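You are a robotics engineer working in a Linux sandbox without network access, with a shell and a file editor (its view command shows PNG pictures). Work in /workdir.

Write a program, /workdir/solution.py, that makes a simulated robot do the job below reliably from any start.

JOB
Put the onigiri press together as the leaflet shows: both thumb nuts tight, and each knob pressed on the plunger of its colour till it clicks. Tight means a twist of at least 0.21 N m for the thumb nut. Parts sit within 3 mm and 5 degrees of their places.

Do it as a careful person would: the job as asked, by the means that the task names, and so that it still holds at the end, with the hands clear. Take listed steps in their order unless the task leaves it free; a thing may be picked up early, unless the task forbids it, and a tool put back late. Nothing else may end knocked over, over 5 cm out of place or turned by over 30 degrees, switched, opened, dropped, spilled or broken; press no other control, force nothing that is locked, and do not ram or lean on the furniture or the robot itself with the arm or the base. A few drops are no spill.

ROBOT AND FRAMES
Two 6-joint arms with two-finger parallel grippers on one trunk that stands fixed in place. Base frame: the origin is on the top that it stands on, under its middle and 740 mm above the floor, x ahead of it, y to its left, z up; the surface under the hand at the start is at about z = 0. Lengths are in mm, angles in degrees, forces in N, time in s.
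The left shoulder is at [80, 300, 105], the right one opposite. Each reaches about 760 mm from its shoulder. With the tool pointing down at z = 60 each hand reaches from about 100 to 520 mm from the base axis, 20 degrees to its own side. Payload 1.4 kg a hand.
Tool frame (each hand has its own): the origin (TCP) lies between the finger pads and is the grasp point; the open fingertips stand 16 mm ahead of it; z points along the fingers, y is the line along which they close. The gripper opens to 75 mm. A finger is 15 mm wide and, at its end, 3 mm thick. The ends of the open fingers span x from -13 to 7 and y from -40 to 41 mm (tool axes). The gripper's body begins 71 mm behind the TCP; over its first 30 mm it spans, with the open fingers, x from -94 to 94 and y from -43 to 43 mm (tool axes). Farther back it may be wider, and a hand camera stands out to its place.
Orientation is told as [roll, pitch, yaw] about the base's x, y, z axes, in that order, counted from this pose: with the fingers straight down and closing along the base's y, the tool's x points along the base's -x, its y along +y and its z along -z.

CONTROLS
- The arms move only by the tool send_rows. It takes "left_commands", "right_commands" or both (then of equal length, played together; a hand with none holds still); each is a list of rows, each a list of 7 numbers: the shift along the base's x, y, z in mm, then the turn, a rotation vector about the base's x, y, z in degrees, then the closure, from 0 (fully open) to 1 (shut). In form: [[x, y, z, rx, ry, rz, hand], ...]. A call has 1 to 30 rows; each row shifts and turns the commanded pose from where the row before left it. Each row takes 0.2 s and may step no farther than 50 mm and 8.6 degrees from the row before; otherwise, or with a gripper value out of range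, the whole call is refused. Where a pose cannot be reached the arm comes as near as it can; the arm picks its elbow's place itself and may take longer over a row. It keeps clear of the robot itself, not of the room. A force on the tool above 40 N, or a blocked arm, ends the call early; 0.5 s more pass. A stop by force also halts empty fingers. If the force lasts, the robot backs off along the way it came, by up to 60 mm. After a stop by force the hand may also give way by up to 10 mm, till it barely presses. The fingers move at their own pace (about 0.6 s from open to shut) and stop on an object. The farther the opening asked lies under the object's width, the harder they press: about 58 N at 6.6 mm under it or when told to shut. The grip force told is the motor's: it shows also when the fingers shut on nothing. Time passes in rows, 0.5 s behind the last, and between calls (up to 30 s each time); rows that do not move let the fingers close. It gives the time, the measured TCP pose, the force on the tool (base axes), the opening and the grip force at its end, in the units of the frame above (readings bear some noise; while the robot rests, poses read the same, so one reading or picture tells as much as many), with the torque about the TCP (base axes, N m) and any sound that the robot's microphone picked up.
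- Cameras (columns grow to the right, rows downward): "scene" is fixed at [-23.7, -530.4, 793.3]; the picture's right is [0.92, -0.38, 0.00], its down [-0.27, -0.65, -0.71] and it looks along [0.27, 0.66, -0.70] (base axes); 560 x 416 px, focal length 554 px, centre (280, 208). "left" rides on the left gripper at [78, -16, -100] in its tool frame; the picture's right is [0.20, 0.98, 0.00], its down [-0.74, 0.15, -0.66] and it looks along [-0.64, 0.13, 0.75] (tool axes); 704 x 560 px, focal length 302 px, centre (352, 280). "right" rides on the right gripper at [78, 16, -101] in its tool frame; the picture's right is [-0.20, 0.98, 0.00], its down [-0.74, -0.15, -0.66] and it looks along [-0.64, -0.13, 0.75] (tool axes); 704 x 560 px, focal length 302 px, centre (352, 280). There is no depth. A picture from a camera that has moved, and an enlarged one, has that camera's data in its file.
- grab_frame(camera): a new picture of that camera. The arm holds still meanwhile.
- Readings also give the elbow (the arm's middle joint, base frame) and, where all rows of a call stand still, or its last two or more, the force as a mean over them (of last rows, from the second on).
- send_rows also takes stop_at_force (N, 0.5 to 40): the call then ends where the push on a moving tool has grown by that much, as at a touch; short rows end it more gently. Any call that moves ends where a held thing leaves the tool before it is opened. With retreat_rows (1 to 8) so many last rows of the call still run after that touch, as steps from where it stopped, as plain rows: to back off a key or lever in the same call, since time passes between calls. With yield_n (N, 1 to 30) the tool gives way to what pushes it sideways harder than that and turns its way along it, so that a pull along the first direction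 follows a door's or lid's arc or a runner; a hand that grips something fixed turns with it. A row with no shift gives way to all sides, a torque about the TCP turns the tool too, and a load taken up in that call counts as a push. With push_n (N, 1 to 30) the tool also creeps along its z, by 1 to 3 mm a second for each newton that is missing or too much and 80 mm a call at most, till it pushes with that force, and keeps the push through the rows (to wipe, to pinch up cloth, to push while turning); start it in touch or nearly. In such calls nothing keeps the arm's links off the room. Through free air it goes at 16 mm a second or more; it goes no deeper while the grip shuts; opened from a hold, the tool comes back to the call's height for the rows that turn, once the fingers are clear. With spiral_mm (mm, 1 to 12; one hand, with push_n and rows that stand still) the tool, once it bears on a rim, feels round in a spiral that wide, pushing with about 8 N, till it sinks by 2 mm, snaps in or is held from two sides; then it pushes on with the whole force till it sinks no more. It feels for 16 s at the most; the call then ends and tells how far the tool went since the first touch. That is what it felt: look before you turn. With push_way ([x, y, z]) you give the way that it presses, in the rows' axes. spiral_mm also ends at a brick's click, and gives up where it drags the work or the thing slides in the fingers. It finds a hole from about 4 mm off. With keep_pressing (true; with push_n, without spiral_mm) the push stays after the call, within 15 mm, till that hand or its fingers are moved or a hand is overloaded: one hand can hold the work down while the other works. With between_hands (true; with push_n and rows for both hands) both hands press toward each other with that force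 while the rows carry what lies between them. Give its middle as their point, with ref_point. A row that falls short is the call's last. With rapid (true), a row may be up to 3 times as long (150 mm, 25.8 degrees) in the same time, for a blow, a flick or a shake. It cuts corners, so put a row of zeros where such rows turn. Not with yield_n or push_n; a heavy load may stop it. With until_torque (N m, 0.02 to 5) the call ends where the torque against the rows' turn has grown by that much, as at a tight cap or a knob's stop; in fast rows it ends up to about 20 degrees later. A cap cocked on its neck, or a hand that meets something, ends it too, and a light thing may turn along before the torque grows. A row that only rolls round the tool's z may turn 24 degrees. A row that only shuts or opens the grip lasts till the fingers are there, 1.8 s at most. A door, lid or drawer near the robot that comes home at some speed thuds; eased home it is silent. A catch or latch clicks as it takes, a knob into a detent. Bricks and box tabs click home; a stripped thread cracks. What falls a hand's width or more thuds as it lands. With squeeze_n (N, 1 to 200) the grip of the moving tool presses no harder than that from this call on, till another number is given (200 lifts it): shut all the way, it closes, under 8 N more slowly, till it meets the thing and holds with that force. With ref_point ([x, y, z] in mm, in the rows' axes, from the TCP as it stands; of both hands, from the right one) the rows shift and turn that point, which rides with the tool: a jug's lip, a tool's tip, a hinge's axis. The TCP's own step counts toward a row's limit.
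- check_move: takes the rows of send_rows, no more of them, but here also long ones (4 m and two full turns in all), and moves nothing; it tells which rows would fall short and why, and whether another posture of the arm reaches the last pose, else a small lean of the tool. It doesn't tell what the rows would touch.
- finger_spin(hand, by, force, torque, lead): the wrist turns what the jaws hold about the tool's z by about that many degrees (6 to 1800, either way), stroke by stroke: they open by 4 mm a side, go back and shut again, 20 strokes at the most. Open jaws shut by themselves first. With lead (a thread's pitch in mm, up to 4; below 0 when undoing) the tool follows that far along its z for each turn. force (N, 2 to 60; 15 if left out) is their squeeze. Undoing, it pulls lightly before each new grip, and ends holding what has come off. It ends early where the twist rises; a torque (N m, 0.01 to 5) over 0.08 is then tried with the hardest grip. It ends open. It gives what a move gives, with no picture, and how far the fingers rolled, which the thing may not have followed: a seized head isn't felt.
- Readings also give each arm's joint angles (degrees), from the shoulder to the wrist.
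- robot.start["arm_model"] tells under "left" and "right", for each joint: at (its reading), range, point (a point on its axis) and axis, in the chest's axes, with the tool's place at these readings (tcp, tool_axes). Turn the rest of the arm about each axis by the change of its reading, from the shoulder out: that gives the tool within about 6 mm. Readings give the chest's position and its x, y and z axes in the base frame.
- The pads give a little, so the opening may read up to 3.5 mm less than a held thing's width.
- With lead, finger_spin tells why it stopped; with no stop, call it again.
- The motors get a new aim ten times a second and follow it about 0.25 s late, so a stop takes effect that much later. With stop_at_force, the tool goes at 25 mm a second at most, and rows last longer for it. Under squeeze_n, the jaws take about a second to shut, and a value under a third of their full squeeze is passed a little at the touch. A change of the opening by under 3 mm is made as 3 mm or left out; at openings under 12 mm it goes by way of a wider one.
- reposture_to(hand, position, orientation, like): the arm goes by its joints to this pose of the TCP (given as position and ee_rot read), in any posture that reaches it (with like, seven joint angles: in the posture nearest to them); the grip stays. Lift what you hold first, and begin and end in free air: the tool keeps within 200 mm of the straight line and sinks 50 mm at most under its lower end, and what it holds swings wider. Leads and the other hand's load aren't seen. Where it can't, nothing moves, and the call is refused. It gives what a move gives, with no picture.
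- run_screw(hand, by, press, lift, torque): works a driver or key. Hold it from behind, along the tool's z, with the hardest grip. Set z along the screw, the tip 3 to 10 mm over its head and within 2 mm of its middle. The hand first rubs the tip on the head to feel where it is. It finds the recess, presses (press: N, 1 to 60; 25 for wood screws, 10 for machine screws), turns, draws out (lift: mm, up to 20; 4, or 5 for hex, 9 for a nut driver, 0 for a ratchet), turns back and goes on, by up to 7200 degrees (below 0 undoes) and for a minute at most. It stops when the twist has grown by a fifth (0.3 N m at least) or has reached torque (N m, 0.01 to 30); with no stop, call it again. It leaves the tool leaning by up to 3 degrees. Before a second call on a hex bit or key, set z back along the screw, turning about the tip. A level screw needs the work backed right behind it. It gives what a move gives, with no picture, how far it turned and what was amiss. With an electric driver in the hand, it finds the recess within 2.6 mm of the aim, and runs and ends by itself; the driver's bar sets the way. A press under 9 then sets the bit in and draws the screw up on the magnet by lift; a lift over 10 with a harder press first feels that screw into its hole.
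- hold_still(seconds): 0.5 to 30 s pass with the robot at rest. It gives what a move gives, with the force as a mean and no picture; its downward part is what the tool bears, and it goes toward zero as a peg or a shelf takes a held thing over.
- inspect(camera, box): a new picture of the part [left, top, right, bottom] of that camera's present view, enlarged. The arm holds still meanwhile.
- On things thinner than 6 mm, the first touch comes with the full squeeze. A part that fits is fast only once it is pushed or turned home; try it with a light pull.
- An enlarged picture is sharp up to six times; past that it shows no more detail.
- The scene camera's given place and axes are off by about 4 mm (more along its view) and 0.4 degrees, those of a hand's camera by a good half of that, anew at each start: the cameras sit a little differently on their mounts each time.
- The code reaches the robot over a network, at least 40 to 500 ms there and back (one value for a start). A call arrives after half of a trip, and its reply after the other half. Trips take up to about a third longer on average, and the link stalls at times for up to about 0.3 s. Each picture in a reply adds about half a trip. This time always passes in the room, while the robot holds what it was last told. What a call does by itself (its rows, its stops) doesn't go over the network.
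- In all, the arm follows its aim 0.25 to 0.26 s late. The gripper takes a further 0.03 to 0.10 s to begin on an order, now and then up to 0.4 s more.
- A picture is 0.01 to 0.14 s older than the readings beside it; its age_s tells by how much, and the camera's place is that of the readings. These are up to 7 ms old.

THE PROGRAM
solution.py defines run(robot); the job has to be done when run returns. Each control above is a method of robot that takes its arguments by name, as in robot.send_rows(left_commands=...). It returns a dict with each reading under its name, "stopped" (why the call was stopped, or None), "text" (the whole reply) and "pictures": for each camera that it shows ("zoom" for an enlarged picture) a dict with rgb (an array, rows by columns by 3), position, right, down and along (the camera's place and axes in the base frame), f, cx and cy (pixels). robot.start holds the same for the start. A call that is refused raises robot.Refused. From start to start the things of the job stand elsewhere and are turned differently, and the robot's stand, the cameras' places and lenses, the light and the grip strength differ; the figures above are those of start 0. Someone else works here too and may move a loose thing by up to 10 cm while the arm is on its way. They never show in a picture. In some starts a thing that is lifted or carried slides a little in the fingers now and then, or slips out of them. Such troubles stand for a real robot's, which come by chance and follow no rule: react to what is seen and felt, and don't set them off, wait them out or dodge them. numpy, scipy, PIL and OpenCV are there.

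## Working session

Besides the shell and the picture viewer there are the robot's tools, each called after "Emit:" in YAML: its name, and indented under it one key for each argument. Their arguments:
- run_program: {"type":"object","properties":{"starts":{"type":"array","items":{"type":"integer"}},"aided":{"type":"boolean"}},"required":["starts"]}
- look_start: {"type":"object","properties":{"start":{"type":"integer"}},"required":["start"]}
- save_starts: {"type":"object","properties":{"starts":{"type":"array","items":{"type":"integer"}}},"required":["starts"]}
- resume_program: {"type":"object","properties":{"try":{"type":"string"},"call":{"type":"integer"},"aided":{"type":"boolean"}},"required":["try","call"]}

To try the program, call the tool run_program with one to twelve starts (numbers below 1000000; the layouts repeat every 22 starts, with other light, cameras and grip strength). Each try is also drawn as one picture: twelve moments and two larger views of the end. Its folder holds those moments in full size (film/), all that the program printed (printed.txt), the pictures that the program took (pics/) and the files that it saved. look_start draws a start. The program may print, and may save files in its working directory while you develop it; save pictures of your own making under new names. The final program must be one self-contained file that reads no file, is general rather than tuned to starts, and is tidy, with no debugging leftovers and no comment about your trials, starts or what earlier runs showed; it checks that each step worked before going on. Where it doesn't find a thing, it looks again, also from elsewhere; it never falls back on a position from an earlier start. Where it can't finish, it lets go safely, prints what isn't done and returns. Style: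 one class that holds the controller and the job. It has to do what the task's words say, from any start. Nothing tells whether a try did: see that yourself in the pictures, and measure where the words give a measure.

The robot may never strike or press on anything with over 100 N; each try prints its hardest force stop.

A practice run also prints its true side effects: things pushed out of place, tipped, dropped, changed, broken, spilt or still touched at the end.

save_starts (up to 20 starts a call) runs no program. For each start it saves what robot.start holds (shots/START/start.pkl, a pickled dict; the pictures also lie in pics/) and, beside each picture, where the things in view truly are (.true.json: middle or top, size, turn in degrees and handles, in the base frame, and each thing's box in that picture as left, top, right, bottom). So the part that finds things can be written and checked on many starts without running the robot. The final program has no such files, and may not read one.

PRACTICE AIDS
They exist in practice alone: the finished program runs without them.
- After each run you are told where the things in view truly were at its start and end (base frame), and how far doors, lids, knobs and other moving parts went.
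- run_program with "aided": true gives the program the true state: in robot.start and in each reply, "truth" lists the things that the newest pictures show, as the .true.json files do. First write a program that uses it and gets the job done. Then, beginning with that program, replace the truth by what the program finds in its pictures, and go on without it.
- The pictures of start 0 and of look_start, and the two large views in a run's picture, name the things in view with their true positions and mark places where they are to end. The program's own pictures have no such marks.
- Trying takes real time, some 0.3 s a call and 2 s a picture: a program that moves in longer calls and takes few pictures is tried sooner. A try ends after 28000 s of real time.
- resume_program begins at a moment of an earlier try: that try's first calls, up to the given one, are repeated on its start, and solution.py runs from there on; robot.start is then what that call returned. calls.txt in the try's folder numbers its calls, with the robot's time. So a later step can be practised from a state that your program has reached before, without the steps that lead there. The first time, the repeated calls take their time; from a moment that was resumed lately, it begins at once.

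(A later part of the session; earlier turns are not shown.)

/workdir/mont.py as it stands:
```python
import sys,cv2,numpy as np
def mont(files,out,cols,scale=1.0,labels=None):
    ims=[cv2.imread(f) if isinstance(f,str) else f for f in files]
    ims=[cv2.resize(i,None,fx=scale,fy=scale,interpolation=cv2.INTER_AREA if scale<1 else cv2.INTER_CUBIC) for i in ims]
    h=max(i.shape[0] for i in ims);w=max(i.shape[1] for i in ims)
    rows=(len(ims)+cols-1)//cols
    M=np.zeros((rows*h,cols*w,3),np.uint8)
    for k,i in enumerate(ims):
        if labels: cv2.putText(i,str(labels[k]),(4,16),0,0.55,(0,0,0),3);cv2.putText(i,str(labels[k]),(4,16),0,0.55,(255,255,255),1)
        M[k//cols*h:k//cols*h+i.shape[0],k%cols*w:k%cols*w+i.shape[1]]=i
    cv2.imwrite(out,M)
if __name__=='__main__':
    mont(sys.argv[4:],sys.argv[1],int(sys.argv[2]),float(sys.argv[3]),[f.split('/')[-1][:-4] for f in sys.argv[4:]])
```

View /workdir/runs/003_start1/film.png

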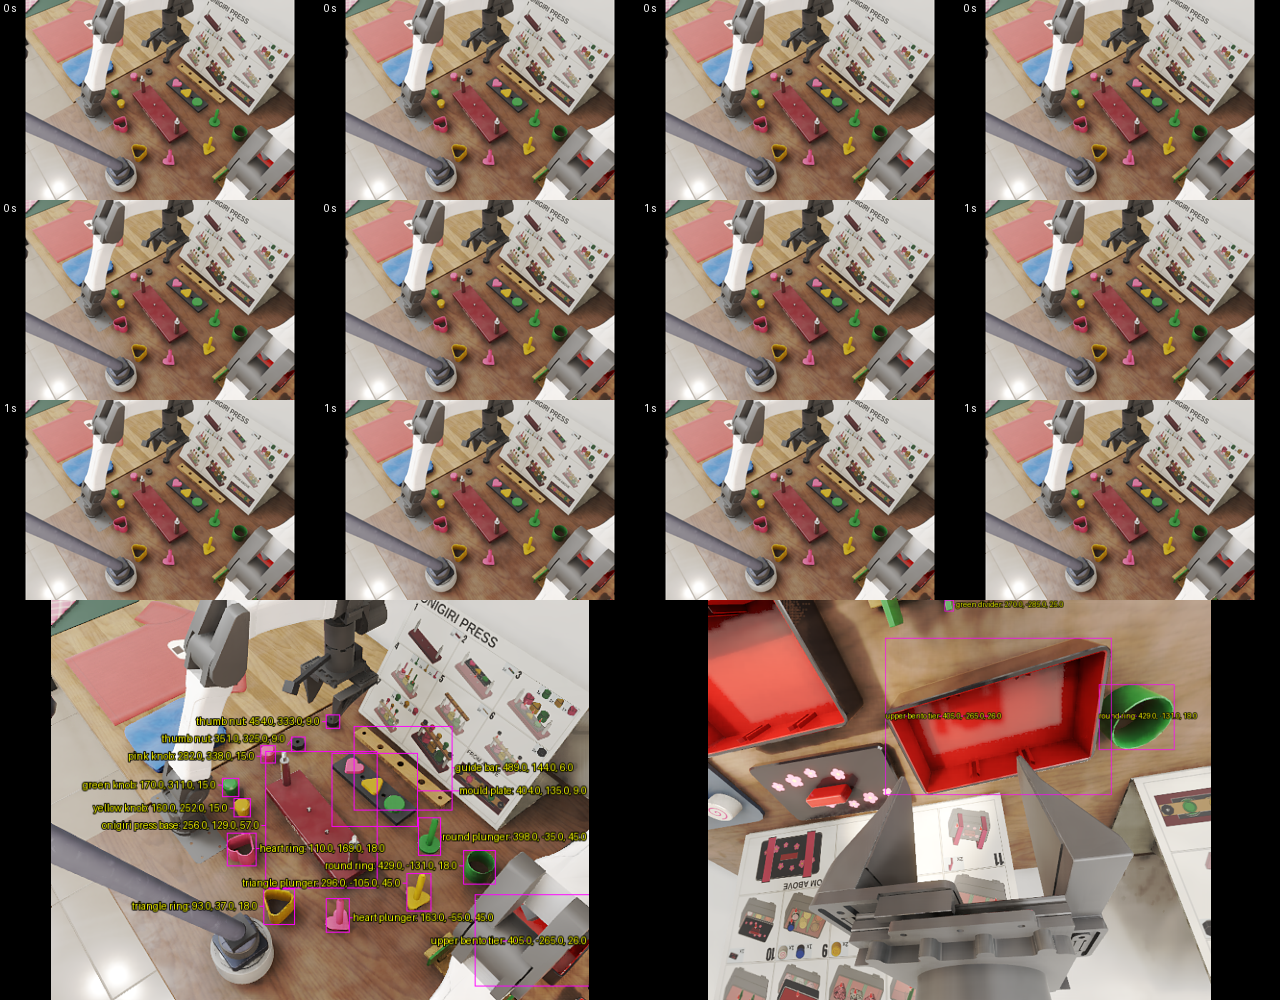

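```bash
cd /workdir; python3 mont.py v/a.png 2 1.3 runs/005_start12/pics/000_scene.png runs/005_start12/pics/000_left.png runs/006_start9/pics/000_scene.png runs/006_start9/pics/000_left.png
```

```text
(no output)
```

View /workdir/v/a.png

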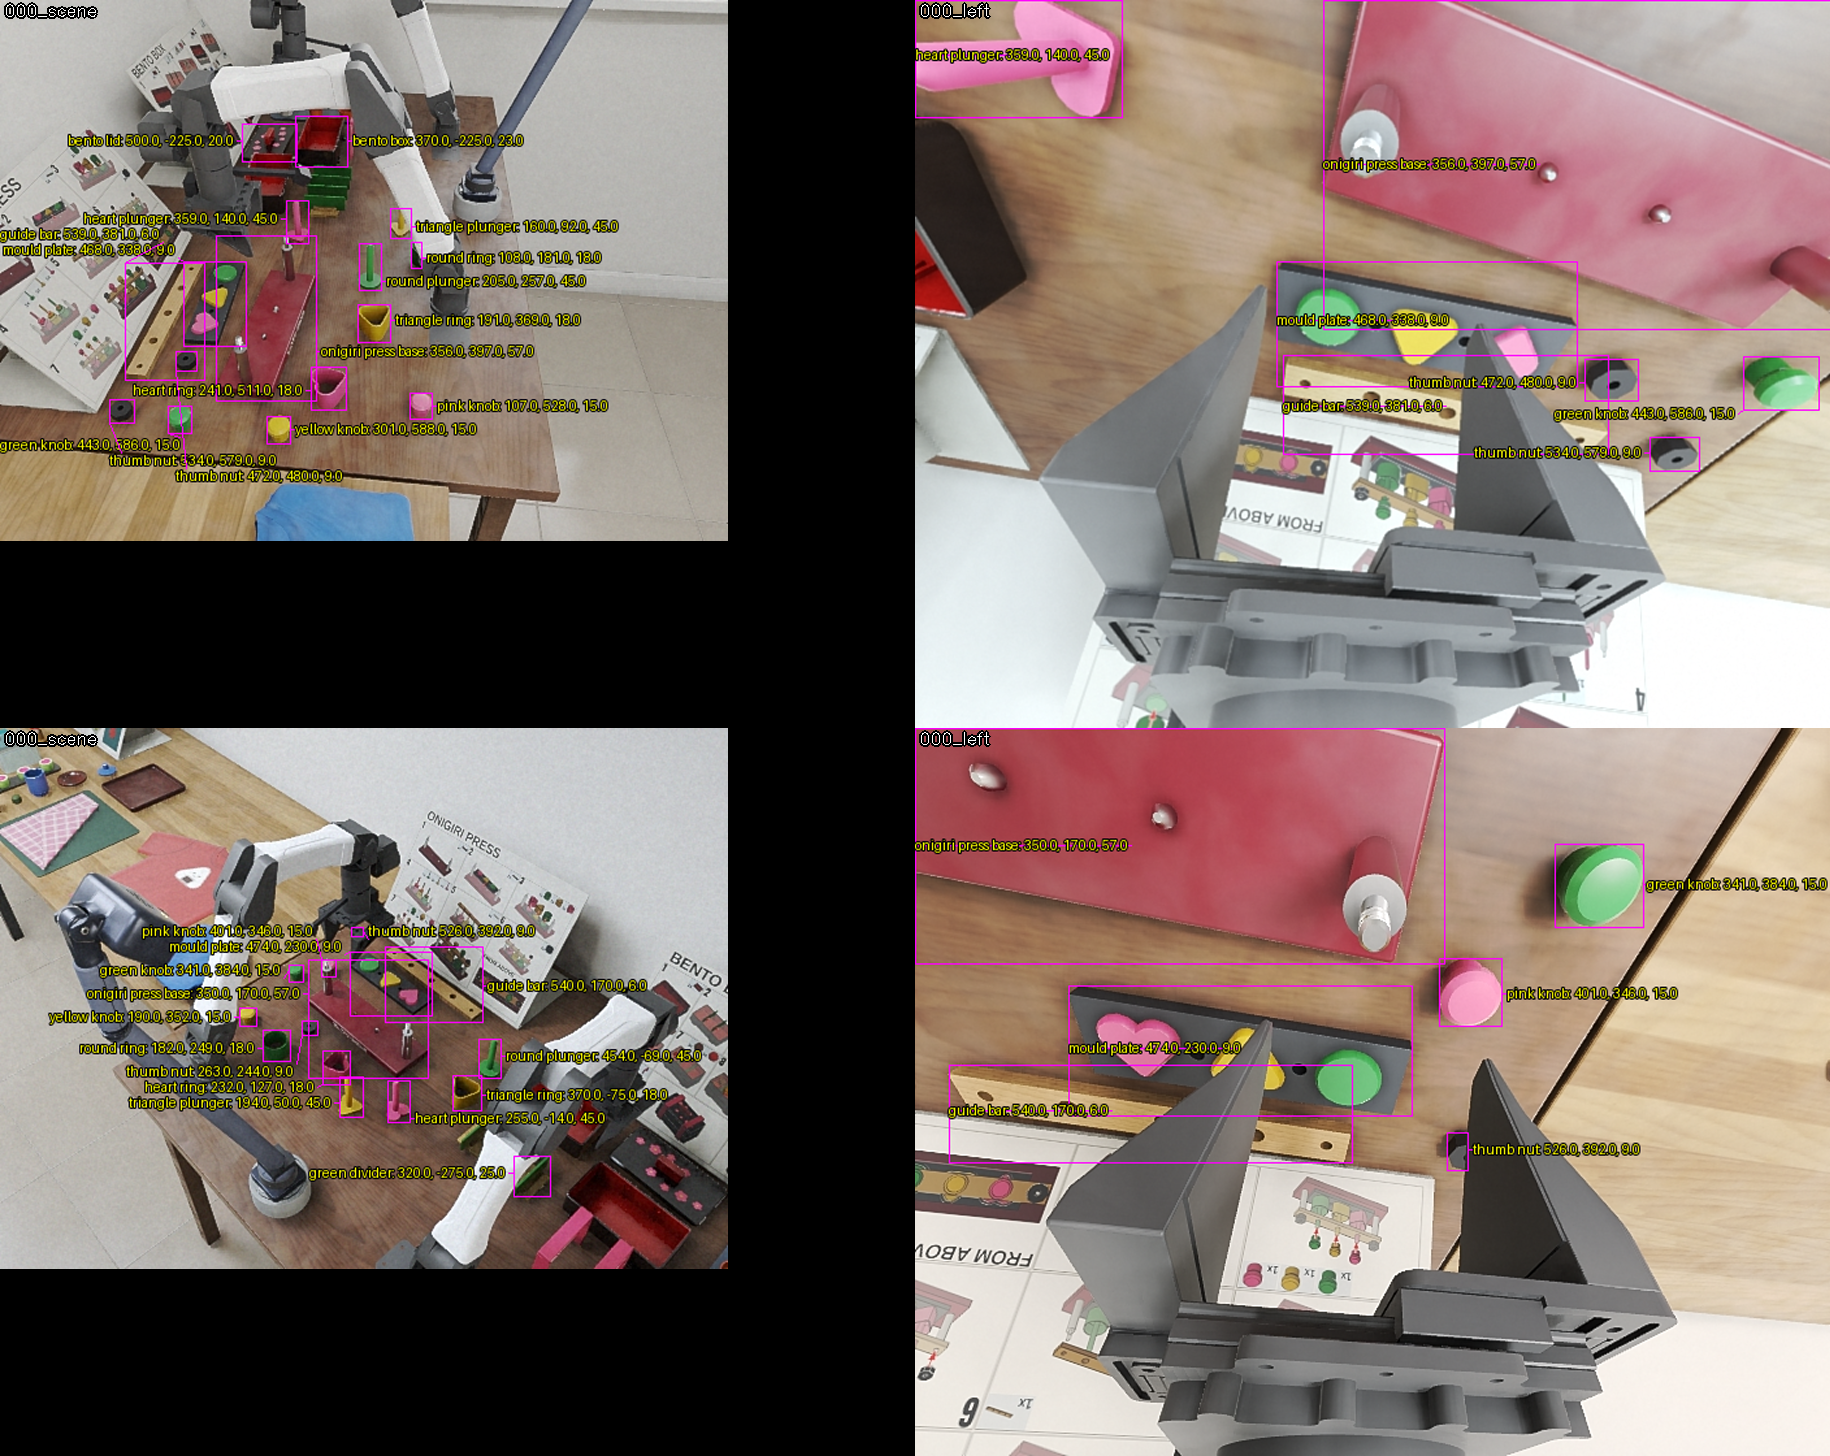

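```bash
cd /workdir; cat > solution.py <<'E'
import cv2, numpy as np, pickle, os, time
from scipy.spatial.transform import Rotation as Rot
R0=np.diag([-1.,1,-1])
def rot(e): return Rot.from_euler('xyz',e,degrees=True).as_matrix()@R0
def run(robot):
    print(os.getcwd(), os.listdir('.'), [m for m in dir(robot) if not m.startswith('_')])
    def S(rows,**k):
        t=time.time()
        r=robot.send_rows(left_commands=rows,**k)
        print(len(rows),np.round(np.sum(rows,0)[:6],1),'t',r['time_s'],r['left_position'],r['left_ee_rot'],r['left_joint angles'],r['left_contact_force'],r['left_opening'],r['stopped'],list(r['pictures']),round(time.time()-t,2))
        return r
    r=S([[0,0,20,0,0,0,0]]*2); print(r['text']); print(r.keys()); print(r.get('truth'))
    S([[0,0,0,0,0,0,0]]*2)
    S([[0,0,0,0,0,0,0]]*2)
    S([[-30,0,0,0,0,0,0]]*2)
    S([[0,0,0,0,0,0,0]]*2)
    for i in range(6): S([[1,0,0,0,0,0,0]])
    for i in range(6): S([[-1,0,0,0,0,0,0]])
    for i in range(6): S([[0,1,0,0,0,0,0]])
    for i in range(6): S([[0,-1,0,0,0,0,0]])
    for i in range(6): S([[0,0,1,0,0,0,0]])
    for i in range(6): S([[0,0,-1,0,0,0,0]])
    for i in range(4): S([[0,0,0,1,0,0,0]])
    for i in range(4): S([[0,0,0,0,-1,0,0]])
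    for i in range(4): S([[0,0,0,0,0,1,0]])
    r=robot.hold_still(seconds=3); print(r['text'])
    r=robot.check_move(left_commands=[[0,0,100,0,0,0,0]]); print(r)
    r=robot.check_move(left_commands=[[-200,0,0,0,0,0,0],[0,0,-130,0,0,0,0]]); print(r)
    r=robot.check_move(left_commands=[[0,0,-10,0,0,0,0]]); print(r)
    r=robot.grab_frame(camera='left'); print(r.keys(), r['text'])
    r=robot.inspect(camera='left',box=[0,0,704,280]); print(r['pictures']['zoom']['rgb'].shape, r['text'])
    r=robot.inspect(camera='left',box=[200,100,400,300]); print(r['pictures']['zoom']['rgb'].shape, r['text'],{k:v for k,v in r['pictures']['zoom'].items() if k!='rgb'})
E
```

```text
(no output)
```

Emit:
run_program:
  starts: [0]
  aided: true

```text
start 0: the program ran to its end; ended at 45 s after 60 calls; force stops 0; side effects: none; picture: runs/007_start0/film.png
truly, at the start (base frame, mm): onigiri press base middle [350.0, 170.0, 57.0], turned -90.0 degrees; mould plate middle [466.0, 161.0, 9.0], turned -90.0 degrees; heart ring middle [191.0, 306.0, 18.0], turned 64.0 degrees; heart plunger middle [236.0, 131.0, 45.0], turned -85.0 degrees; triangle ring middle [384.0, 364.0, 18.0], turned 90.0 degrees; triangle plunger middle [257.0, -39.0, 45.0], turned -96.0 degrees; round ring middle [449.0, -56.0, 18.0], turned 137.0 degrees; round plunger middle [353.0, -85.0, 45.0], turned 124.0 degrees; guide bar middle [532.0, 115.0, 6.0], turned -92.0 degrees; pink knob middle [158.0, 206.0, 15.0], turned -42.0 degrees; yellow knob middle [243.0, 209.0, 15.0], turned 163.0 degrees; green knob middle [338.0, -13.0, 15.0], turned 94.0 degrees; thumb nut middle [462.0, 291.0, 9.0], turned -92.0 degrees; thumb nut middle [478.0, 348.0, 9.0], turned 67.0 degrees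; green divider middle [320.0, -275.0, 25.0], turned -90.0 degrees; green divider middle [320.0, -235.0, 25.0], turned -90.0 degrees
truly, at the end (base frame, mm): onigiri press base middle [350.0, 170.0, 57.0], turned -90.0 degrees; mould plate middle [466.0, 161.0, 9.0], turned -90.0 degrees; heart ring middle [191.0, 306.0, 18.0], turned 64.0 degrees; heart plunger middle [236.0, 131.0, 45.0], turned -85.0 degrees; triangle ring middle [384.0, 364.0, 18.0], turned 90.0 degrees; triangle plunger middle [257.0, -39.0, 45.0], turned -96.0 degrees; round ring middle [449.0, -56.0, 18.0], turned 137.0 degrees; round plunger middle [353.0, -85.0, 45.0], turned 124.0 degrees; guide bar middle [532.0, 115.0, 6.0], turned -92.0 degrees; pink knob middle [158.0, 206.0, 15.0], turned -42.0 degrees; yellow knob middle [243.0, 209.0, 15.0], turned 163.0 degrees; green knob middle [338.0, -13.0, 15.0], turned 94.0 degrees; thumb nut middle [462.0, 291.0, 9.0], turned -92.0 degrees; thumb nut middle [478.0, 348.0, 9.0], turned 67.0 degrees; green divider middle [320.0, -275.0, 25.0], turned -90.0 degrees; green divider middle [320.0, -235.0, 25.0], turned -90.0 degrees
[0.0, 114.0]}, {'name': 'mould plate', 'centre': [466.0, 161.0, 9.0], 'size': [196.0, 56.0, 17.0], 'yaw': -90.0, 'tilt': 0, 'foot_top_z': [0.0, 17.0]}, {'name': 'heart ring', 'centre': [191.0, 306.0, 18.0], 'size': [53.0, 49.0, 36.0], 'yaw': 64.0, 'tilt': 0, 'foot_top_z': [0.0, 36.0]}, {'name': 'heart plunger', 'centre': [236.0, 131.0, 45.0], 'size': [44.0, 40.0, 90.0], 'yaw': -85.0, 'tilt': 0, 'foot_top_z': [0.0, 90.0]}, {'name': 'triangle ring', 'centre': [384.0, 364.0, 18.0], 'size': [53.0, 49.0, 36.0], 'yaw': 90.0, 'tilt': 0, 'foot_top_z': [0.0, 36.0]}, {'name': 'triangle plunger', 'centre': [257.0, -39.0, 45.0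], 'size': [45.0, 41.0, 90.0], 'yaw': -96.0, 'tilt': 0, 'foot_top_z': [0.0, 90.0]}, {'name': 'round ring', 'centre': [449.0, -56.0, 18.0], 'size': [50.0, 50.0, 36.0], 'yaw': 137.0, 'tilt': 0, 'foot_top_z': [0.0, 36.0]}, {'name': 'round plunger', 'centre': [353.0, -85.0, 45.0], 'size': [42.0, 42.0, 90.0], 'yaw': 124.0, 'tilt': 0, 'foot_top_z': [0.0, 90.0]}, {'name': 'guide bar', 'centre': [532.0, 115.0, 6.0], 'size': [264.0, 32.0, 11.0], 'yaw': -92.0, 'tilt': 0, 'foot_top_z': [0.0, 11.0]}, {'name': 'pink knob', 'centre': [158.0, 206.0, 15.0], 'size': [31.0, 31.0, 30.0], 'yaw': -42.0, 'tilt': 0, 'foot_top_z': [0.0, 30.0]}, {'name': 'yellow knob', 'centre': [243.0, 209.0, 15.0], 'size': [31.0, 31.0, 30.0], 'yaw': 163.0, 'tilt': 0, 'foot_top_z': [0.0, 30.0]}, {'name': 'green knob', 'centre': [338.0, -13.0, 15.0], 'size': [31.0, 31.0, 30.0], 'yaw': 94.0, 'tilt': 0, 'foot_top_z': [0.0, 30.0]}, {'name': 'thumb nut', 'centre': [462.0, 291.0, 9.0], 'size': [31.0, 31.0, 18.0], 'yaw': -92.0, 'tilt': 0, 'foot_top_z': [0.0, 18.0]}, {'name': 'thumb nut', 'centre': [478.0, 348.0, 9.0], 'size': [31.0, 31.0, 18.0], 'yaw': 67.0, 'tilt': 0, 'foot_top_z': [0.0, 18.0]}, {'name': 'green divider', 'centre': [320.0, -275.0, 25.0], 'size': [4.0, 87.0, 33.0], 'yaw': -90.0, 'tilt': 0, 'foot_top_z': [8.0, 41.0]}, {'name': 'green divider', 'centre': [320.0, -235.0, 25.0], 'size': [4.0, 87.0, 33.0], 'yaw': -90.0, 'tilt': 0, 'foot_top_z': [8.0, 41.0]}], 'pictures': {}}
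dict_keys(['stopped', 'text', 'taken', 'truth', 'pictures']) taken
(560, 704, 3) 1.00 times; it has an f, cx and cy of its own
(560, 704, 3) 2.80 times; it has an f, cx and cy of its own {'position': array([256.1, 269.1, 246.1]), 'right': array([-0.2632,  0.9634,  0.0504]), 'down': array([0.6996, 0.1546, 0.6976]), 'along': array([ 0.6643,  0.2189, -0.7147]), 'f': 844.8, 'cx': 497.6, 'cy': 504.0, 'age_s': 0.052}
```

```bash
cd /workdir; cut -c1-330 runs/007_start0/printed.txt; ls runs/007_start0 runs/007_start0/pics
```

```text
/workdir/runs/007_start0 ['.link', 'solution.py', 'printed.txt', 'pics'] ['Refused', 'start']
2 [ 0  0 40  0  0  0] t 1.0 [396.1, 296.9, 147.5] [-0.3, 1.1, 0.0] [0.3, 26.2, 0.0, 67.3, 87.6, 89.7, 0.4] [-4.5, -0.2, -1.3] 74.9 None [] 0.47
time_s: 1.0
left_position: [396.1, 296.9, 147.5]
left_ee_rot: [-0.3, 1.1, 0.0]
left_contact_force: [-4.5, -0.2, -1.3]
left_torque: [-0.03, -0.03, -0.02]
left_opening: 74.9
left_grasp_force: 0.1
left_joint angles: [0.3, 26.2, 0.0, 67.3, 87.6, 89.7, 0.4]
left_elbow: [196.0, 299.0, 342.0]
right_position: [397.5, -297.0, 118.5]
right_ee_rot: [0.3, 1.9, -0.1]
right_contact_force: [0.1, -0.3, -0.4]
right_torque: [-0.02, 0.0, 0.0]
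right_opening: 74.9
right_grasp_force: 0.1
right_joint angles: [0.3, 26.5, 0.0, 73.6, 81.8, 89.7, 0.4]
right_elbow: [198.2, -298.9, 340.9]
left joints allow a turn about the tool's z of: [0.0, 0.0]
chest position: [0.1, 0.0, 105.1]
chest axes: [[1.0, 0.0, 0.0], [0.0, 1.0, 0.0], [0.0, 0.0, 1.0]]
dict_keys(['stopped', 'text', 'time_s', 'left_position', 'left_ee_rot', 'left_contact_force', 'left_torque', 'left_opening', 'left_grasp_force', 'left_joint angles', 'left_elbow', 'right_position', 'right_ee_rot', 'right_contact_force', 'right_torque', 'right_opening', 'right_grasp_force', 'right_joint angles', 'right_elbow', "l
[{'name': 'onigiri press base', 'centre': [350.0, 170.0, 57.0], 'size': [268.0, 86.0, 114.0], 'yaw': -90.0, 'tilt': 0, 'foot_top_z': [0.0, 114.0]}, {'name': 'mould plate', 'centre': [466.0, 161.0, 9.0], 'size': [196.0, 56.0, 17.0], 'yaw': -90.0, 'tilt': 0, 'foot_top_z': [0.0, 17.0]}, {'name': 'heart ring', 'centre': [191.0, 306.
2 [0 0 0 0 0 0] t 1.9 [396.3, 296.4, 147.8] [-0.3, 1.0, -0.1] [0.4, 26.1, 0.0, 67.3, 87.5, 89.7, 0.4] [-2.3, 0.7, -0.1] 74.9 None [] 0.42
2 [0 0 0 0 0 0] t 2.9 [396.3, 296.4, 147.8] [-0.3, 1.0, -0.1] [0.4, 26.1, 0.0, 67.3, 87.5, 89.7, 0.4] [-1.8, -0.1, -0.4] 74.9 None [] 0.43
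2 [-60   0   0   0   0   0] t 3.8 [338.4, 296.7, 149.8] [-0.3, 1.6, -0.1] [0.4, 12.7, 0.0, 85.1, 83.8, 89.7, 0.3] [3.0, -0.3, 1.8] 74.9 None [] 0.46
2 [0 0 0 0 0 0] t 4.8 [337.9, 296.3, 149.5] [-0.3, 1.7, -0.1] [0.5, 12.7, 0.0, 85.1, 83.9, 89.7, 0.4] [2.2, -0.6, 0.6] 74.9 None [] 0.44
1 [1 0 0 0 0 0] t 5.6 [337.7, 296.0, 149.5] [-0.3, 1.8, -0.2] [0.6, 12.8, 0.0, 85.1, 83.9, 89.7, 0.4] [0.0, -0.1, -0.3] 74.9 None [] 0.37
1 [1 0 0 0 0 0] t 6.3 [338.3, 296.2, 150.0] [-0.3, 1.6, -0.2] [0.5, 12.8, 0.0, 85.0, 83.9, 89.7, 0.4] [0.0, 0.0, -0.4] 74.9 None [] 0.47
1 [1 0 0 0 0 0] t 7.1 [338.4, 296.2, 150.0] [-0.3, 1.6, -0.2] [0.5, 12.8, 0.0, 85.0, 83.9, 89.7, 0.4] [-1.5, -0.4, -1.0] 74.9 None [] 0.35
1 [1 0 0 0 0 0] t 7.8 [339.7, 296.9, 150.4] [-0.3, 1.5, -0.1] [0.4, 12.9, 0.0, 84.7, 83.9, 89.7, 0.3] [-2.6, 0.3, -1.3] 74.9 None [] 0.35
1 [1 0 0 0 0 0] t 8.6 [341.2, 296.2, 150.8] [-0.3, 1.3, -0.2] [0.5, 13.1, 0.0, 84.3, 83.9, 89.7, 0.4] [-1.7, 0.6, -0.7] 74.9 None [] 0.36
1 [1 0 0 0 0 0] t 9.3 [342.4, 296.5, 150.3] [-0.3, 1.4, -0.1] [0.5, 13.5, 0.0, 84.1, 83.9, 89.7, 0.4] [-1.4, 0.6, -0.2] 74.9 None [] 0.36
1 [-1  0  0  0  0  0] t 10.1 [342.4, 296.5, 150.4] [-0.3, 1.4, -0.2] [0.5, 13.4, 0.0, 84.1, 83.9, 89.7, 0.4] [-0.6, -0.4, -1.1] 74.9 None [] 0.35
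1 [-1  0  0  0  0  0] t 10.8 [342.1, 296.8, 150.2] [-0.3, 1.4, -0.1] [0.4, 13.4, 0.0, 84.2, 83.8, 89.7, 0.3] [2.3, 0.5, 1.6] 74.9 None [] 0.36
1 [-1  0  0  0  0  0] t 11.6 [342.0, 296.7, 150.1] [-0.3, 1.4, -0.1] [0.5, 13.4, 0.0, 84.2, 83.9, 89.7, 0.4] [0.5, 0.2, 0.4] 74.9 None [] 0.45
1 [-1  0  0  0  0  0] t 12.4 [340.2, 296.4, 149.1] [-0.3, 1.7, -0.2] [0.5, 13.2, 0.0, 84.7, 83.8, 89.7, 0.4] [1.0, -0.1, 0.4] 74.9 None [] 0.46
1 [-1  0  0  0  0  0] t 13.1 [339.2, 296.6, 149.2] [-0.3, 1.7, -0.1] [0.5, 13.0, 0.0, 84.9, 83.8, 89.7, 0.3] [0.9, 0.6, 0.9] 74.9 None [] 0.45
1 [-1  0  0  0  0  0] t 13.9 [338.5, 296.5, 149.6] [-0.3, 1.7, -0.1] [0.5, 12.8, 0.0, 85.0, 83.8, 89.7, 0.3] [0.8, 0.7, 0.6] 74.9 None [] 0.4
1 [0 1 0 0 0 0] t 14.6 [338.2, 297.2, 150.0] [-0.3, 1.6, -0.1] [0.3, 12.7, 0.0, 85.1, 83.9, 89.7, 0.2] [1.6, 0.0, 0.4] 74.9 None [] 0.37
1 [0 1 0 0 0 0] t 15.4 [337.7, 297.5, 148.9] [-0.3, 1.7, -0.2] [0.3, 12.7, 0.0, 85.4, 83.7, 89.7, 0.1] [1.2, -0.9, 1.2] 74.9 None [] 0.37
1 [0 1 0 0 0 0] t 16.1 [337.8, 297.6, 149.1] [-0.3, 1.7, -0.3] [0.3, 12.6, 0.0, 85.4, 83.7, 89.7, 0.0] [3.8, 0.0, 1.5] 74.9 None [] 0.38
1 [0 1 0 0 0 0] t 16.9 [337.5, 299.6, 149.0] [-0.3, 1.7, -0.2] [-0.1, 12.6, 0.0, 85.4, 83.7, 89.7, -0.3] [0.8, -0.4, -0.1] 74.9 None [] 0.49
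1 [0 1 0 0 0 0] t 17.6 [337.5, 299.6, 149.0] [-0.3, 1.7, -0.2] [-0.1, 12.6, 0.0, 85.4, 83.7, 89.7, -0.2] [1.3, -0.5, 1.1] 74.9 None [] 0.4
1 [0 1 0 0 0 0] t 18.4 [337.6, 301.3, 149.0] [-0.3, 1.8, -0.1] [-0.4, 12.7, 0.0, 85.3, 83.8, 89.7, -0.5] [-1.9, -0.5, -1.5] 74.9 None [] 0.41
1 [ 0 -1  0  0  0  0] t 19.2 [337.4, 300.1, 149.1] [-0.3, 1.8, -0.3] [-0.2, 12.7, 0.0, 85.3, 83.8, 89.7, -0.5] [-1.6, -0.7, -1.5] 74.9 None [] 0.4
1 [ 0 -1  0  0  0  0] t 19.9 [337.6, 300.4, 149.1] [-0.3, 1.7, -0.2] [-0.2, 12.6, 0.0, 85.3, 83.7, 89.7, -0.5] [-0.2, -0.8, -0.2] 74.9 None [] 0.44
1 [ 0 -1  0  0  0  0] t 20.7 [337.6, 299.7, 149.2] [-0.3, 1.7, -0.3] [-0.1, 12.6, 0.0, 85.4, 83.7, 89.7, -0.4] [0.9, 0.9, -0.1] 74.9 None [] 0.4
1 [ 0 -1  0  0  0  0] t 21.5 [337.6, 299.1, 149.3] [-0.3, 1.7, -0.2] [0.0, 12.6, 0.0, 85.4, 83.7, 89.7, -0.2] [-0.1, 0.4, -0.7] 74.9 None [] 0.41
1 [ 0 -1  0  0  0  0] t 22.2 [337.8, 297.9, 149.2] [-0.3, 1.7, -0.3] [0.3, 12.6, 0.0, 85.4, 83.7, 89.7, 0.0] [1.6, -0.6, -0.2] 74.9 None [] 0.53
1 [ 0 -1  0  0  0  0] t 23.0 [337.8, 297.6, 149.2] [-0.3, 1.7, -0.3] [0.3, 12.6, 0.0, 85.3, 83.7, 89.7, 0.1] [0.7, 1.2, 0.2] 74.9 None [] 0.44
1 [0 0 1 0 0 0] t 23.7 [337.6, 297.4, 149.4] [-0.3, 1.7, -0.3] [0.4, 12.6, 0.0, 85.3, 83.8, 89.7, 0.1] [-0.8, -0.1, -1.2] 74.9 None [] 0.44
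1 [0 0 1 0 0 0] t 24.5 [337.8, 297.0, 150.6] [-0.3, 1.6, -0.3] [0.4, 12.6, 0.0, 85.0, 84.0, 89.7, 0.2] [-0.7, 0.3, -1.4] 74.9 None [] 0.43
1 [0 0 1 0 0 0] t 25.4 [337.2, 297.2, 151.2] [-0.3, 1.7, -0.2] [0.4, 12.6, 0.0, 84.9, 84.2, 89.7, 0.1] [-2.6, -0.3, -2.1] 74.9 None [] 0.52
1 [0 0 1 0 0 0] t 26.2 [337.3, 297.1, 151.4] [-0.3, 1.7, -0.3] [0.4, 12.6, 0.0, 84.8, 84.2, 89.7, 0.1] [-0.2, 0.9, -1.1] 74.9 None [] 0.42
1 [0 0 1 0 0 0] t 26.9 [337.9, 297.1, 153.7] [-0.3, 1.5, -0.2] [0.4, 12.6, 0.0, 84.3, 84.6, 89.7, 0.1] [-1.5, 0.1, -0.5] 74.9 None [] 0.41
1 [0 0 1 0 0 0] t 27.7 [337.7, 296.9, 154.9] [-0.3, 1.6, -0.2] [0.4, 12.6, 0.0, 84.0, 84.9, 89.7, 0.2] [-0.8, 0.6, -0.8] 74.9 None [] 0.51
1 [ 0  0 -1  0  0  0] t 28.6 [338.2, 296.6, 154.6] [-0.3, 1.4, -0.2] [0.4, 12.6, 0.0, 84.1, 84.7, 89.7, 0.2] [3.6, 0.9, 2.5] 74.9 None [] 0.41
1 [ 0  0 -1  0  0  0] t 29.3 [338.0, 296.7, 154.4] [-0.3, 1.5, -0.2] [0.4, 12.6, 0.0, 84.1, 84.7, 89.7, 0.2] [1.2, -0.3, 0.1] 74.9 None [] 0.38
1 [ 0  0 -1  0  0  0] t 30.1 [337.6, 296.9, 153.1] [-0.3, 1.6, -0.2] [0.4, 12.6, 0.0, 84.4, 84.5, 89.7, 0.2] [0.0, 0.0, -0.1] 74.9 None [] 0.42
1 [ 0  0 -1  0  0  0] t 30.8 [338.4, 297.0, 152.7] [-0.3, 1.4, -0.2] [0.4, 12.6, 0.0, 84.5, 84.3, 89.7, 0.2] [1.2, 0.7, 0.1] 74.9 None [] 0.46
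1 [ 0  0 -1  0  0  0] t 31.6 [337.6, 296.8, 151.8] [-0.3, 1.5, -0.2] [0.5, 12.6, 0.0, 84.7, 84.2, 89.7, 0.2] [1.2, -0.1, 0.4] 74.9 None [] 0.41
1 [ 0  0 -1  0  0  0] t 32.3 [337.4, 296.7, 150.2] [-0.3, 1.6, -0.2] [0.5, 12.5, 0.0, 85.3, 83.8, 89.7, 0.2] [1.4, 0.0, 1.1] 74.9 None [] 0.38
1 [0 0 0 1 0 0] t 33.1 [337.9, 296.1, 149.9] [0.4, 1.5, -0.3] [0.9, 12.6, 0.0, 85.3, 83.7, 90.4, 0.7] [0.7, -0.6, -0.1] 74.9 None [] 0.5
1 [0 0 0 1 0 0] t 33.8 [337.8, 296.2, 149.4] [1.5, 1.5, -0.2] [1.5, 12.5, 0.0, 85.5, 83.5, 91.5, 1.2] [1.9, 0.5, 0.9] 74.9 None [] 0.41
1 [0 0 0 1 0 0] t 34.6 [337.5, 296.9, 149.6] [2.3, 1.5, -0.1] [1.8, 12.5, 0.0, 85.4, 83.7, 92.2, 1.6] [-1.9, 0.5, -1.3] 74.9 None [] 0.45
1 [0 0 0 1 0 0] t 35.4 [337.6, 296.8, 149.8] [3.2, 1.5, -0.2] [2.3, 12.5, 0.0, 85.4, 83.7, 93.1, 2.0] [-1.1, 0.4, -1.9] 74.9 None [] 0.41
1 [ 0  0  0  0 -1  0] t 36.1 [338.4, 296.6, 149.3] [3.4, 0.7, 0.2] [2.3, 11.9, 0.0, 86.1, 82.9, 93.4, 2.5] [4.4, -0.5, 1.9] 74.9 None [] 0.4
1 [ 0  0  0  0 -1  0] t 36.9 [337.4, 295.9, 149.1] [3.6, -0.4, 0.1] [2.6, 10.8, 0.0, 87.3, 81.7, 93.7, 2.7] [1.3, 0.3, 0.5] 74.9 None [] 0.39
1 [ 0  0  0  0 -1  0] t 37.6 [337.9, 296.4, 149.6] [3.6, -1.4, 0.2] [2.5, 10.0, 0.0, 88.0, 80.8, 93.6, 2.7] [2.0, -1.0, 0.5] 74.9 None [] 0.38
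1 [ 0  0  0  0 -1  0] t 38.4 [337.9, 295.9, 149.6] [3.6, -2.2, 0.2] [2.6, 9.2, 0.0, 88.7, 80.0, 93.7, 2.7] [1.8, 0.3, 1.4] 74.9 None [] 0.51
1 [0 0 0 0 0 1] t 39.1 [338.0, 295.8, 149.7] [3.7, -2.5, 1.1] [2.6, 9.0, 0.0, 88.9, 79.9, 93.8, 3.6] [1.7, 0.1, 0.7] 74.9 None [] 0.41
1 [0 0 0 0 0 1] t 39.9 [337.6, 296.3, 150.1] [3.6, -2.4, 1.8] [2.4, 9.0, 0.0, 88.8, 80.1, 93.8, 4.1] [-0.8, 0.3, -0.7] 74.9 None [] 0.4
1 [0 0 0 0 0 1] t 40.6 [337.3, 296.0, 149.9] [3.6, -2.5, 2.8] [2.3, 8.9, 0.0, 89.0, 80.0, 93.8, 5.1] [-3.2, -0.2, -1.8] 74.9 None [] 0.41
1 [0 0 0 0 0 1] t 41.4 [337.4, 296.2, 150.3] [3.6, -2.5, 3.4] [2.2, 8.9, 0.0, 88.9, 80.0, 93.8, 5.6] [-0.8, -0.8, 0.0] 74.9 None [] 0.41
time_s: 44.9
left_position: [337.5, 296.2, 150.4]
left_ee_rot: [3.5, -2.6, 3.4]
left_contact_force: [-1.0, 0.1, -0.8]
left_mean force: [-0.72, -0.08, -0.47]
left_torque: [-0.01, -0.02, 0.0]
left_opening: 74.9
left_grasp_force: 0.0
left_joint angles: [2.2, 8.9, 0.0, 88.9, 80.0, 93.8, 5.6]
left_elbow: [121.0, 297.9, 366.2]
right_position: [397.5, -297.1, 118.6]
right_ee_rot: [0.3, 1.9, -0.1]
right_contact_force: [-0.9, -0.4, -0.7]
right_mean force: [0.1, 0.08, -0.04]
right_torque: [0.01, -0.02, -0.01]
right_opening: 74.9
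right_grasp_force: 0.0
right_joint angles: [0.3, 26.5, 0.0, 73.6, 81.8, 89.7, 0.4]
right_elbow: [198.2, -298.9, 340.9]
chest position: [0.1, 0.0, 105.1]
chest axes: [[1.0, 0.0, 0.0], [0.0, 1.0, 0.0], [0.0, 0.0, 1.0]]
{'stopped': None, 'text': 'left hand would fall short: row 1 (row 1: joint 4 at its end (1 is at the shoulder); short by 67.0 mm and 0.0 degrees; no clear posture reaches the last pose from here; it does with the tool turned by [1.0, -15.0, -1.0] degrees about the base axes)', 'left hand would fall short': 'row 1 (row 1: joint 4
{'stopped': None, 'text': 'left hand would fall short: row 1, 2 (row 1: joint 4 at its end (1 is at the shoulder); short by 18.0 mm and 0.0 degrees; no clear posture reaches the last pose from here; it does with the tool turned by [20.0, 23.0, 2.0] degrees about the base axes)', 'left hand would fall short': 'row 1, 2 (row 1: jo
{'stopped': None, 'text': 'every row is in reach', 'every row is in reach': '', 'truth': [{'name': 'onigiri press base', 'centre': [350.0, 170.0, 57.0], 'size': [268.0, 86.0, 114.0], 'yaw': -90.0, 'tilt': 0, 'foot_top_z': [0.0, 114.0]}, {'name': 'mould plate', 'centre': [466.0, 161.0, 9.0], 'size': [196.0, 56.0, 17.0], 'yaw': -9
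dict_keys(['stopped', 'text', 'taken', 'truth', 'pictures']) taken
(560, 704, 3) 1.00 times; it has an f, cx and cy of its own
(560, 704, 3) 2.80 times; it has an f, cx and cy of its own {'position': array([256.1, 269.1, 246.1]), 'right': array([-0.2632,  0.9634,  0.0504]), 'down': array([0.6996, 0.1546, 0.6976]), 'along': array([ 0.6643,  0.2189, -0.7147]), 'f': 844.8, 'cx': 497.6, 'cy': 504.0, 'age_s': 0.052}
runs/007_start0:
calls.txt
film
film.png
pics
printed.txt
solution.py

runs/007_start0/pics:
000_left.json
000_left.png
000_right.json
000_right.png
000_scene.json
000_scene.png
066_left.json
066_left.png
067_zoom.json
067_zoom.png
068_zoom.json
068_zoom.png
```

```bash
cd /workdir; mkdir -p src
cat > src/kin0.py <<'E'
import numpy as np, cv2, pickle, time
from scipy.spatial.transform import Rotation as Rot
DOWN=np.diag([-1.,1,-1])
def unit(v): v=np.asarray(v,float); return v/np.linalg.norm(v)
def rv(v): return Rot.from_rotvec(np.asarray(v,float),degrees=True).as_matrix()
def torv(R): return Rot.from_matrix(R).as_rotvec(degrees=True)
def pose(R,p):
    T=np.eye(4);T[:3,:3]=R;T[:3,3]=p;return T
def inv(T): return pose(T[:3,:3].T,-T[:3,:3].T@T[:3,3])
def reading(r,h): return pose(Rot.from_euler('xyz',r[h+'_ee_rot'],degrees=True).as_matrix()@DOWN,r[h+'_position'])
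def campose(p): return pose(Rot.from_matrix(np.stack([p['right'],p['down'],p['along']],1)).as_matrix(),p['position'])
J=[0,1,3,4,5,6]
class Arm:
    def __init__(s,start,h):
        m=start['arm_model'][h]; c=np.array(start['chest position'])
        s.at=np.array(m['at'])[J]; s.rng=np.array(m['range'])[J]; s.pt=np.array(m['point'])[J]+c
        s.ax=np.array([unit(m['axis'][j]) for j in J]); s.T0=pose(Rot.from_matrix(np.array(m['tool_axes']).T).as_matrix(),np.array(m['tcp'])+c)
    def fk(s,q,jac=False):
        T=np.eye(4);A=[];P=[]
        for i in range(6):
            A.append(T[:3,:3]@s.ax[i]);P.append(T[:3,:3]@s.pt[i]+T[:3,3])
            R=cv2.Rodrigues(s.ax[i]*np.radians(q[i]-s.at[i]))[0]
            T=T@pose(R,s.pt[i]-R@s.pt[i])
        T=T@s.T0
        if jac: return T,np.array(A),np.array(P)
        return T
    def ik(s,T,q=None):
        q=np.array(s.at if q is None else q,float)
        for it in range(80):
            F,A,P=s.fk(q,True)
            e=np.r_[T[:3,3]-F[:3,3],200*cv2.Rodrigues(T[:3,:3]@F[:3,:3].T)[0].ravel()]
            if np.abs(e).max()<.02: return q
            Jm=np.vstack([np.cross(A,F[:3,3]-P).T,200*A.T])
            d=np.degrees(np.linalg.solve(Jm.T@Jm+4*np.eye(6),Jm.T@e)); d*=min(1,20/np.abs(d).max())
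            q=np.clip(q+d,s.rng[:,0]+1,s.rng[:,1]-1)
        return None
def tool(p,yaw=0,tilt=0,side=0):
    return pose(rv([0,0,yaw])@rv([0,-tilt,0])@rv([side,0,0])@DOWN,p)
class Ex:
    def __init__(s,robot):
        s.r=robot;s.last=robot.start;s.arm={h:Arm(robot.start,h) for h in('left','right')}
        s.cmd={h:reading(robot.start,h) for h in s.arm};s.grip={h:0 for h in s.arm};s.log=[]
    def q(s,h): return np.array(s.last[h+'_joint angles'])[J]
    def send(s,h,Ts,**k):
        rows=[];C=s.cmd[h]
        for T in Ts:
            rows.append([*map(float,T[:3,3]-C[:3,3]),*map(float,torv(T[:3,:3]@C[:3,:3].T)),float(s.grip[h])]);C=T
        for i in range(0,len(rows),30):
            s.last=s.r.send_rows(**{h+'_commands':rows[i:i+30]},**k)
            if s.last['stopped']: print('STOP',s.last['stopped']);break
        s.cmd[h]=C
        return s.last
    def line(s,h,T,step=30,**k):
        C=s.cmd[h];d=T[:3,3]-C[:3,3];w=torv(T[:3,:3]@C[:3,:3].T)
        n=int(max(np.linalg.norm(d)/step,np.linalg.norm(w)/7))+1
        return s.send(h,[pose(rv(w*t)@C[:3,:3],C[:3,3]+d*t) for t in np.arange(1,n+1)/n],**k)
    def jmove(s,h,T,**k):
        a=s.arm[h];q0=a.ik(s.cmd[h],s.q(h))
        if q0 is None:q0=s.q(h)
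        q1=a.ik(T,q0)
        if q1 is None: q1=a.ik(T)
        if q1 is None: print('no ik',T[:3,3]);return None
        for n in range(1,200):
            Ts=[s.cmd[h]]+[a.fk(q0+(q1-q0)*t) for t in np.arange(1,n+1)/n]
            if all(np.linalg.norm(A[:3,3]-B[:3,3])<35 and np.linalg.norm(torv(A[:3,:3]@B[:3,:3].T))<8 for A,B in zip(Ts,Ts[1:])):break
        return s.send(h,Ts[1:]+[Ts[-1]],**k)
    def pic(s,cam,box=None,tag=''):
        r=s.r.grab_frame(camera=cam) if box is None else s.r.inspect(camera=cam,box=[int(b) for b in box])
        p=list(r['pictures'].values())[0]
        s.log.append(dict(tag=tag,cam=cam,box=box,pic=p,read={k:v for k,v in s.last.items() if k not in('pictures','truth')},truth=r.get('truth'),cmd=dict(s.cmd)))
        return p
    def save(s): pickle.dump(dict(start=s.r.start,log=s.log),open('log.pkl','wb'))
def proj(p,P):
    d=np.asarray(P,float)-p['position'];z=d@p['along']
    return np.stack([p['cx']+p['f']*(d@p['right'])/z,p['cy']+p['f']*(d@p['down'])/z],-1)
E
cat > src/e2.py <<'E'
def run(robot):
    x=Ex(robot);h='left';t0=time.time()
    th={t['name']:t for t in robot.start['truth']}
    sc=robot.start['pictures']['scene']
    def zoom(P,w,tag):
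        u,v=proj(sc,P);w=w/2
        x.pic('scene',[u-w,v-w*.743,u+w,v+w*.743],tag)
    x.line(h,tool([380,296,145]))
    zoom([390,296,200],190,'grip0')
    x.jmove(h,tool([380,200,150],-75,0))
    zoom([380,200,200],190,'grip1')
    views=[([300,170,150],0,0),([300,250,150],0,0),([300,90,150],-15,0),([350,170,160],0,10),([350,300,150],-90,0),([350,200,145],-90,0),([330,100,140],-90,0),
      ([330,150,145],60,0),([350,250,140],90,0),([250,170,160],0,0),([200,200,165],-20,0),([250,170,220],0,15),([440,170,150],0,20),([420,130,150],-30,20),([430,250,150],-60,15),([420,170,150],170-180,25)]
    for p,yaw,tilt in views:
        T=tool(p,yaw,tilt)
        r=x.jmove(h,T)
        if r is None: continue
        F=x.arm[h].fk(x.q(h));M=reading(r,h)
        print(p,yaw,tilt,'cmd-read',np.round(T[:3,3]-M[:3,3],1),np.round(torv(T[:3,:3]@M[:3,:3].T),1),'fk-read',np.round(F[:3,3]-M[:3,3],1),np.round(torv(F[:3,:3]@M[:3,:3].T),1),x.q(h),r['left_contact_force'],round(time.time()-t0))
        x.pic(h,None,'full')
        x.pic(h,[176,0,528,280],'z2')
    x.save()
E
cat src/kin0.py src/e2.py > solution.py
```

```text
(no output)
```

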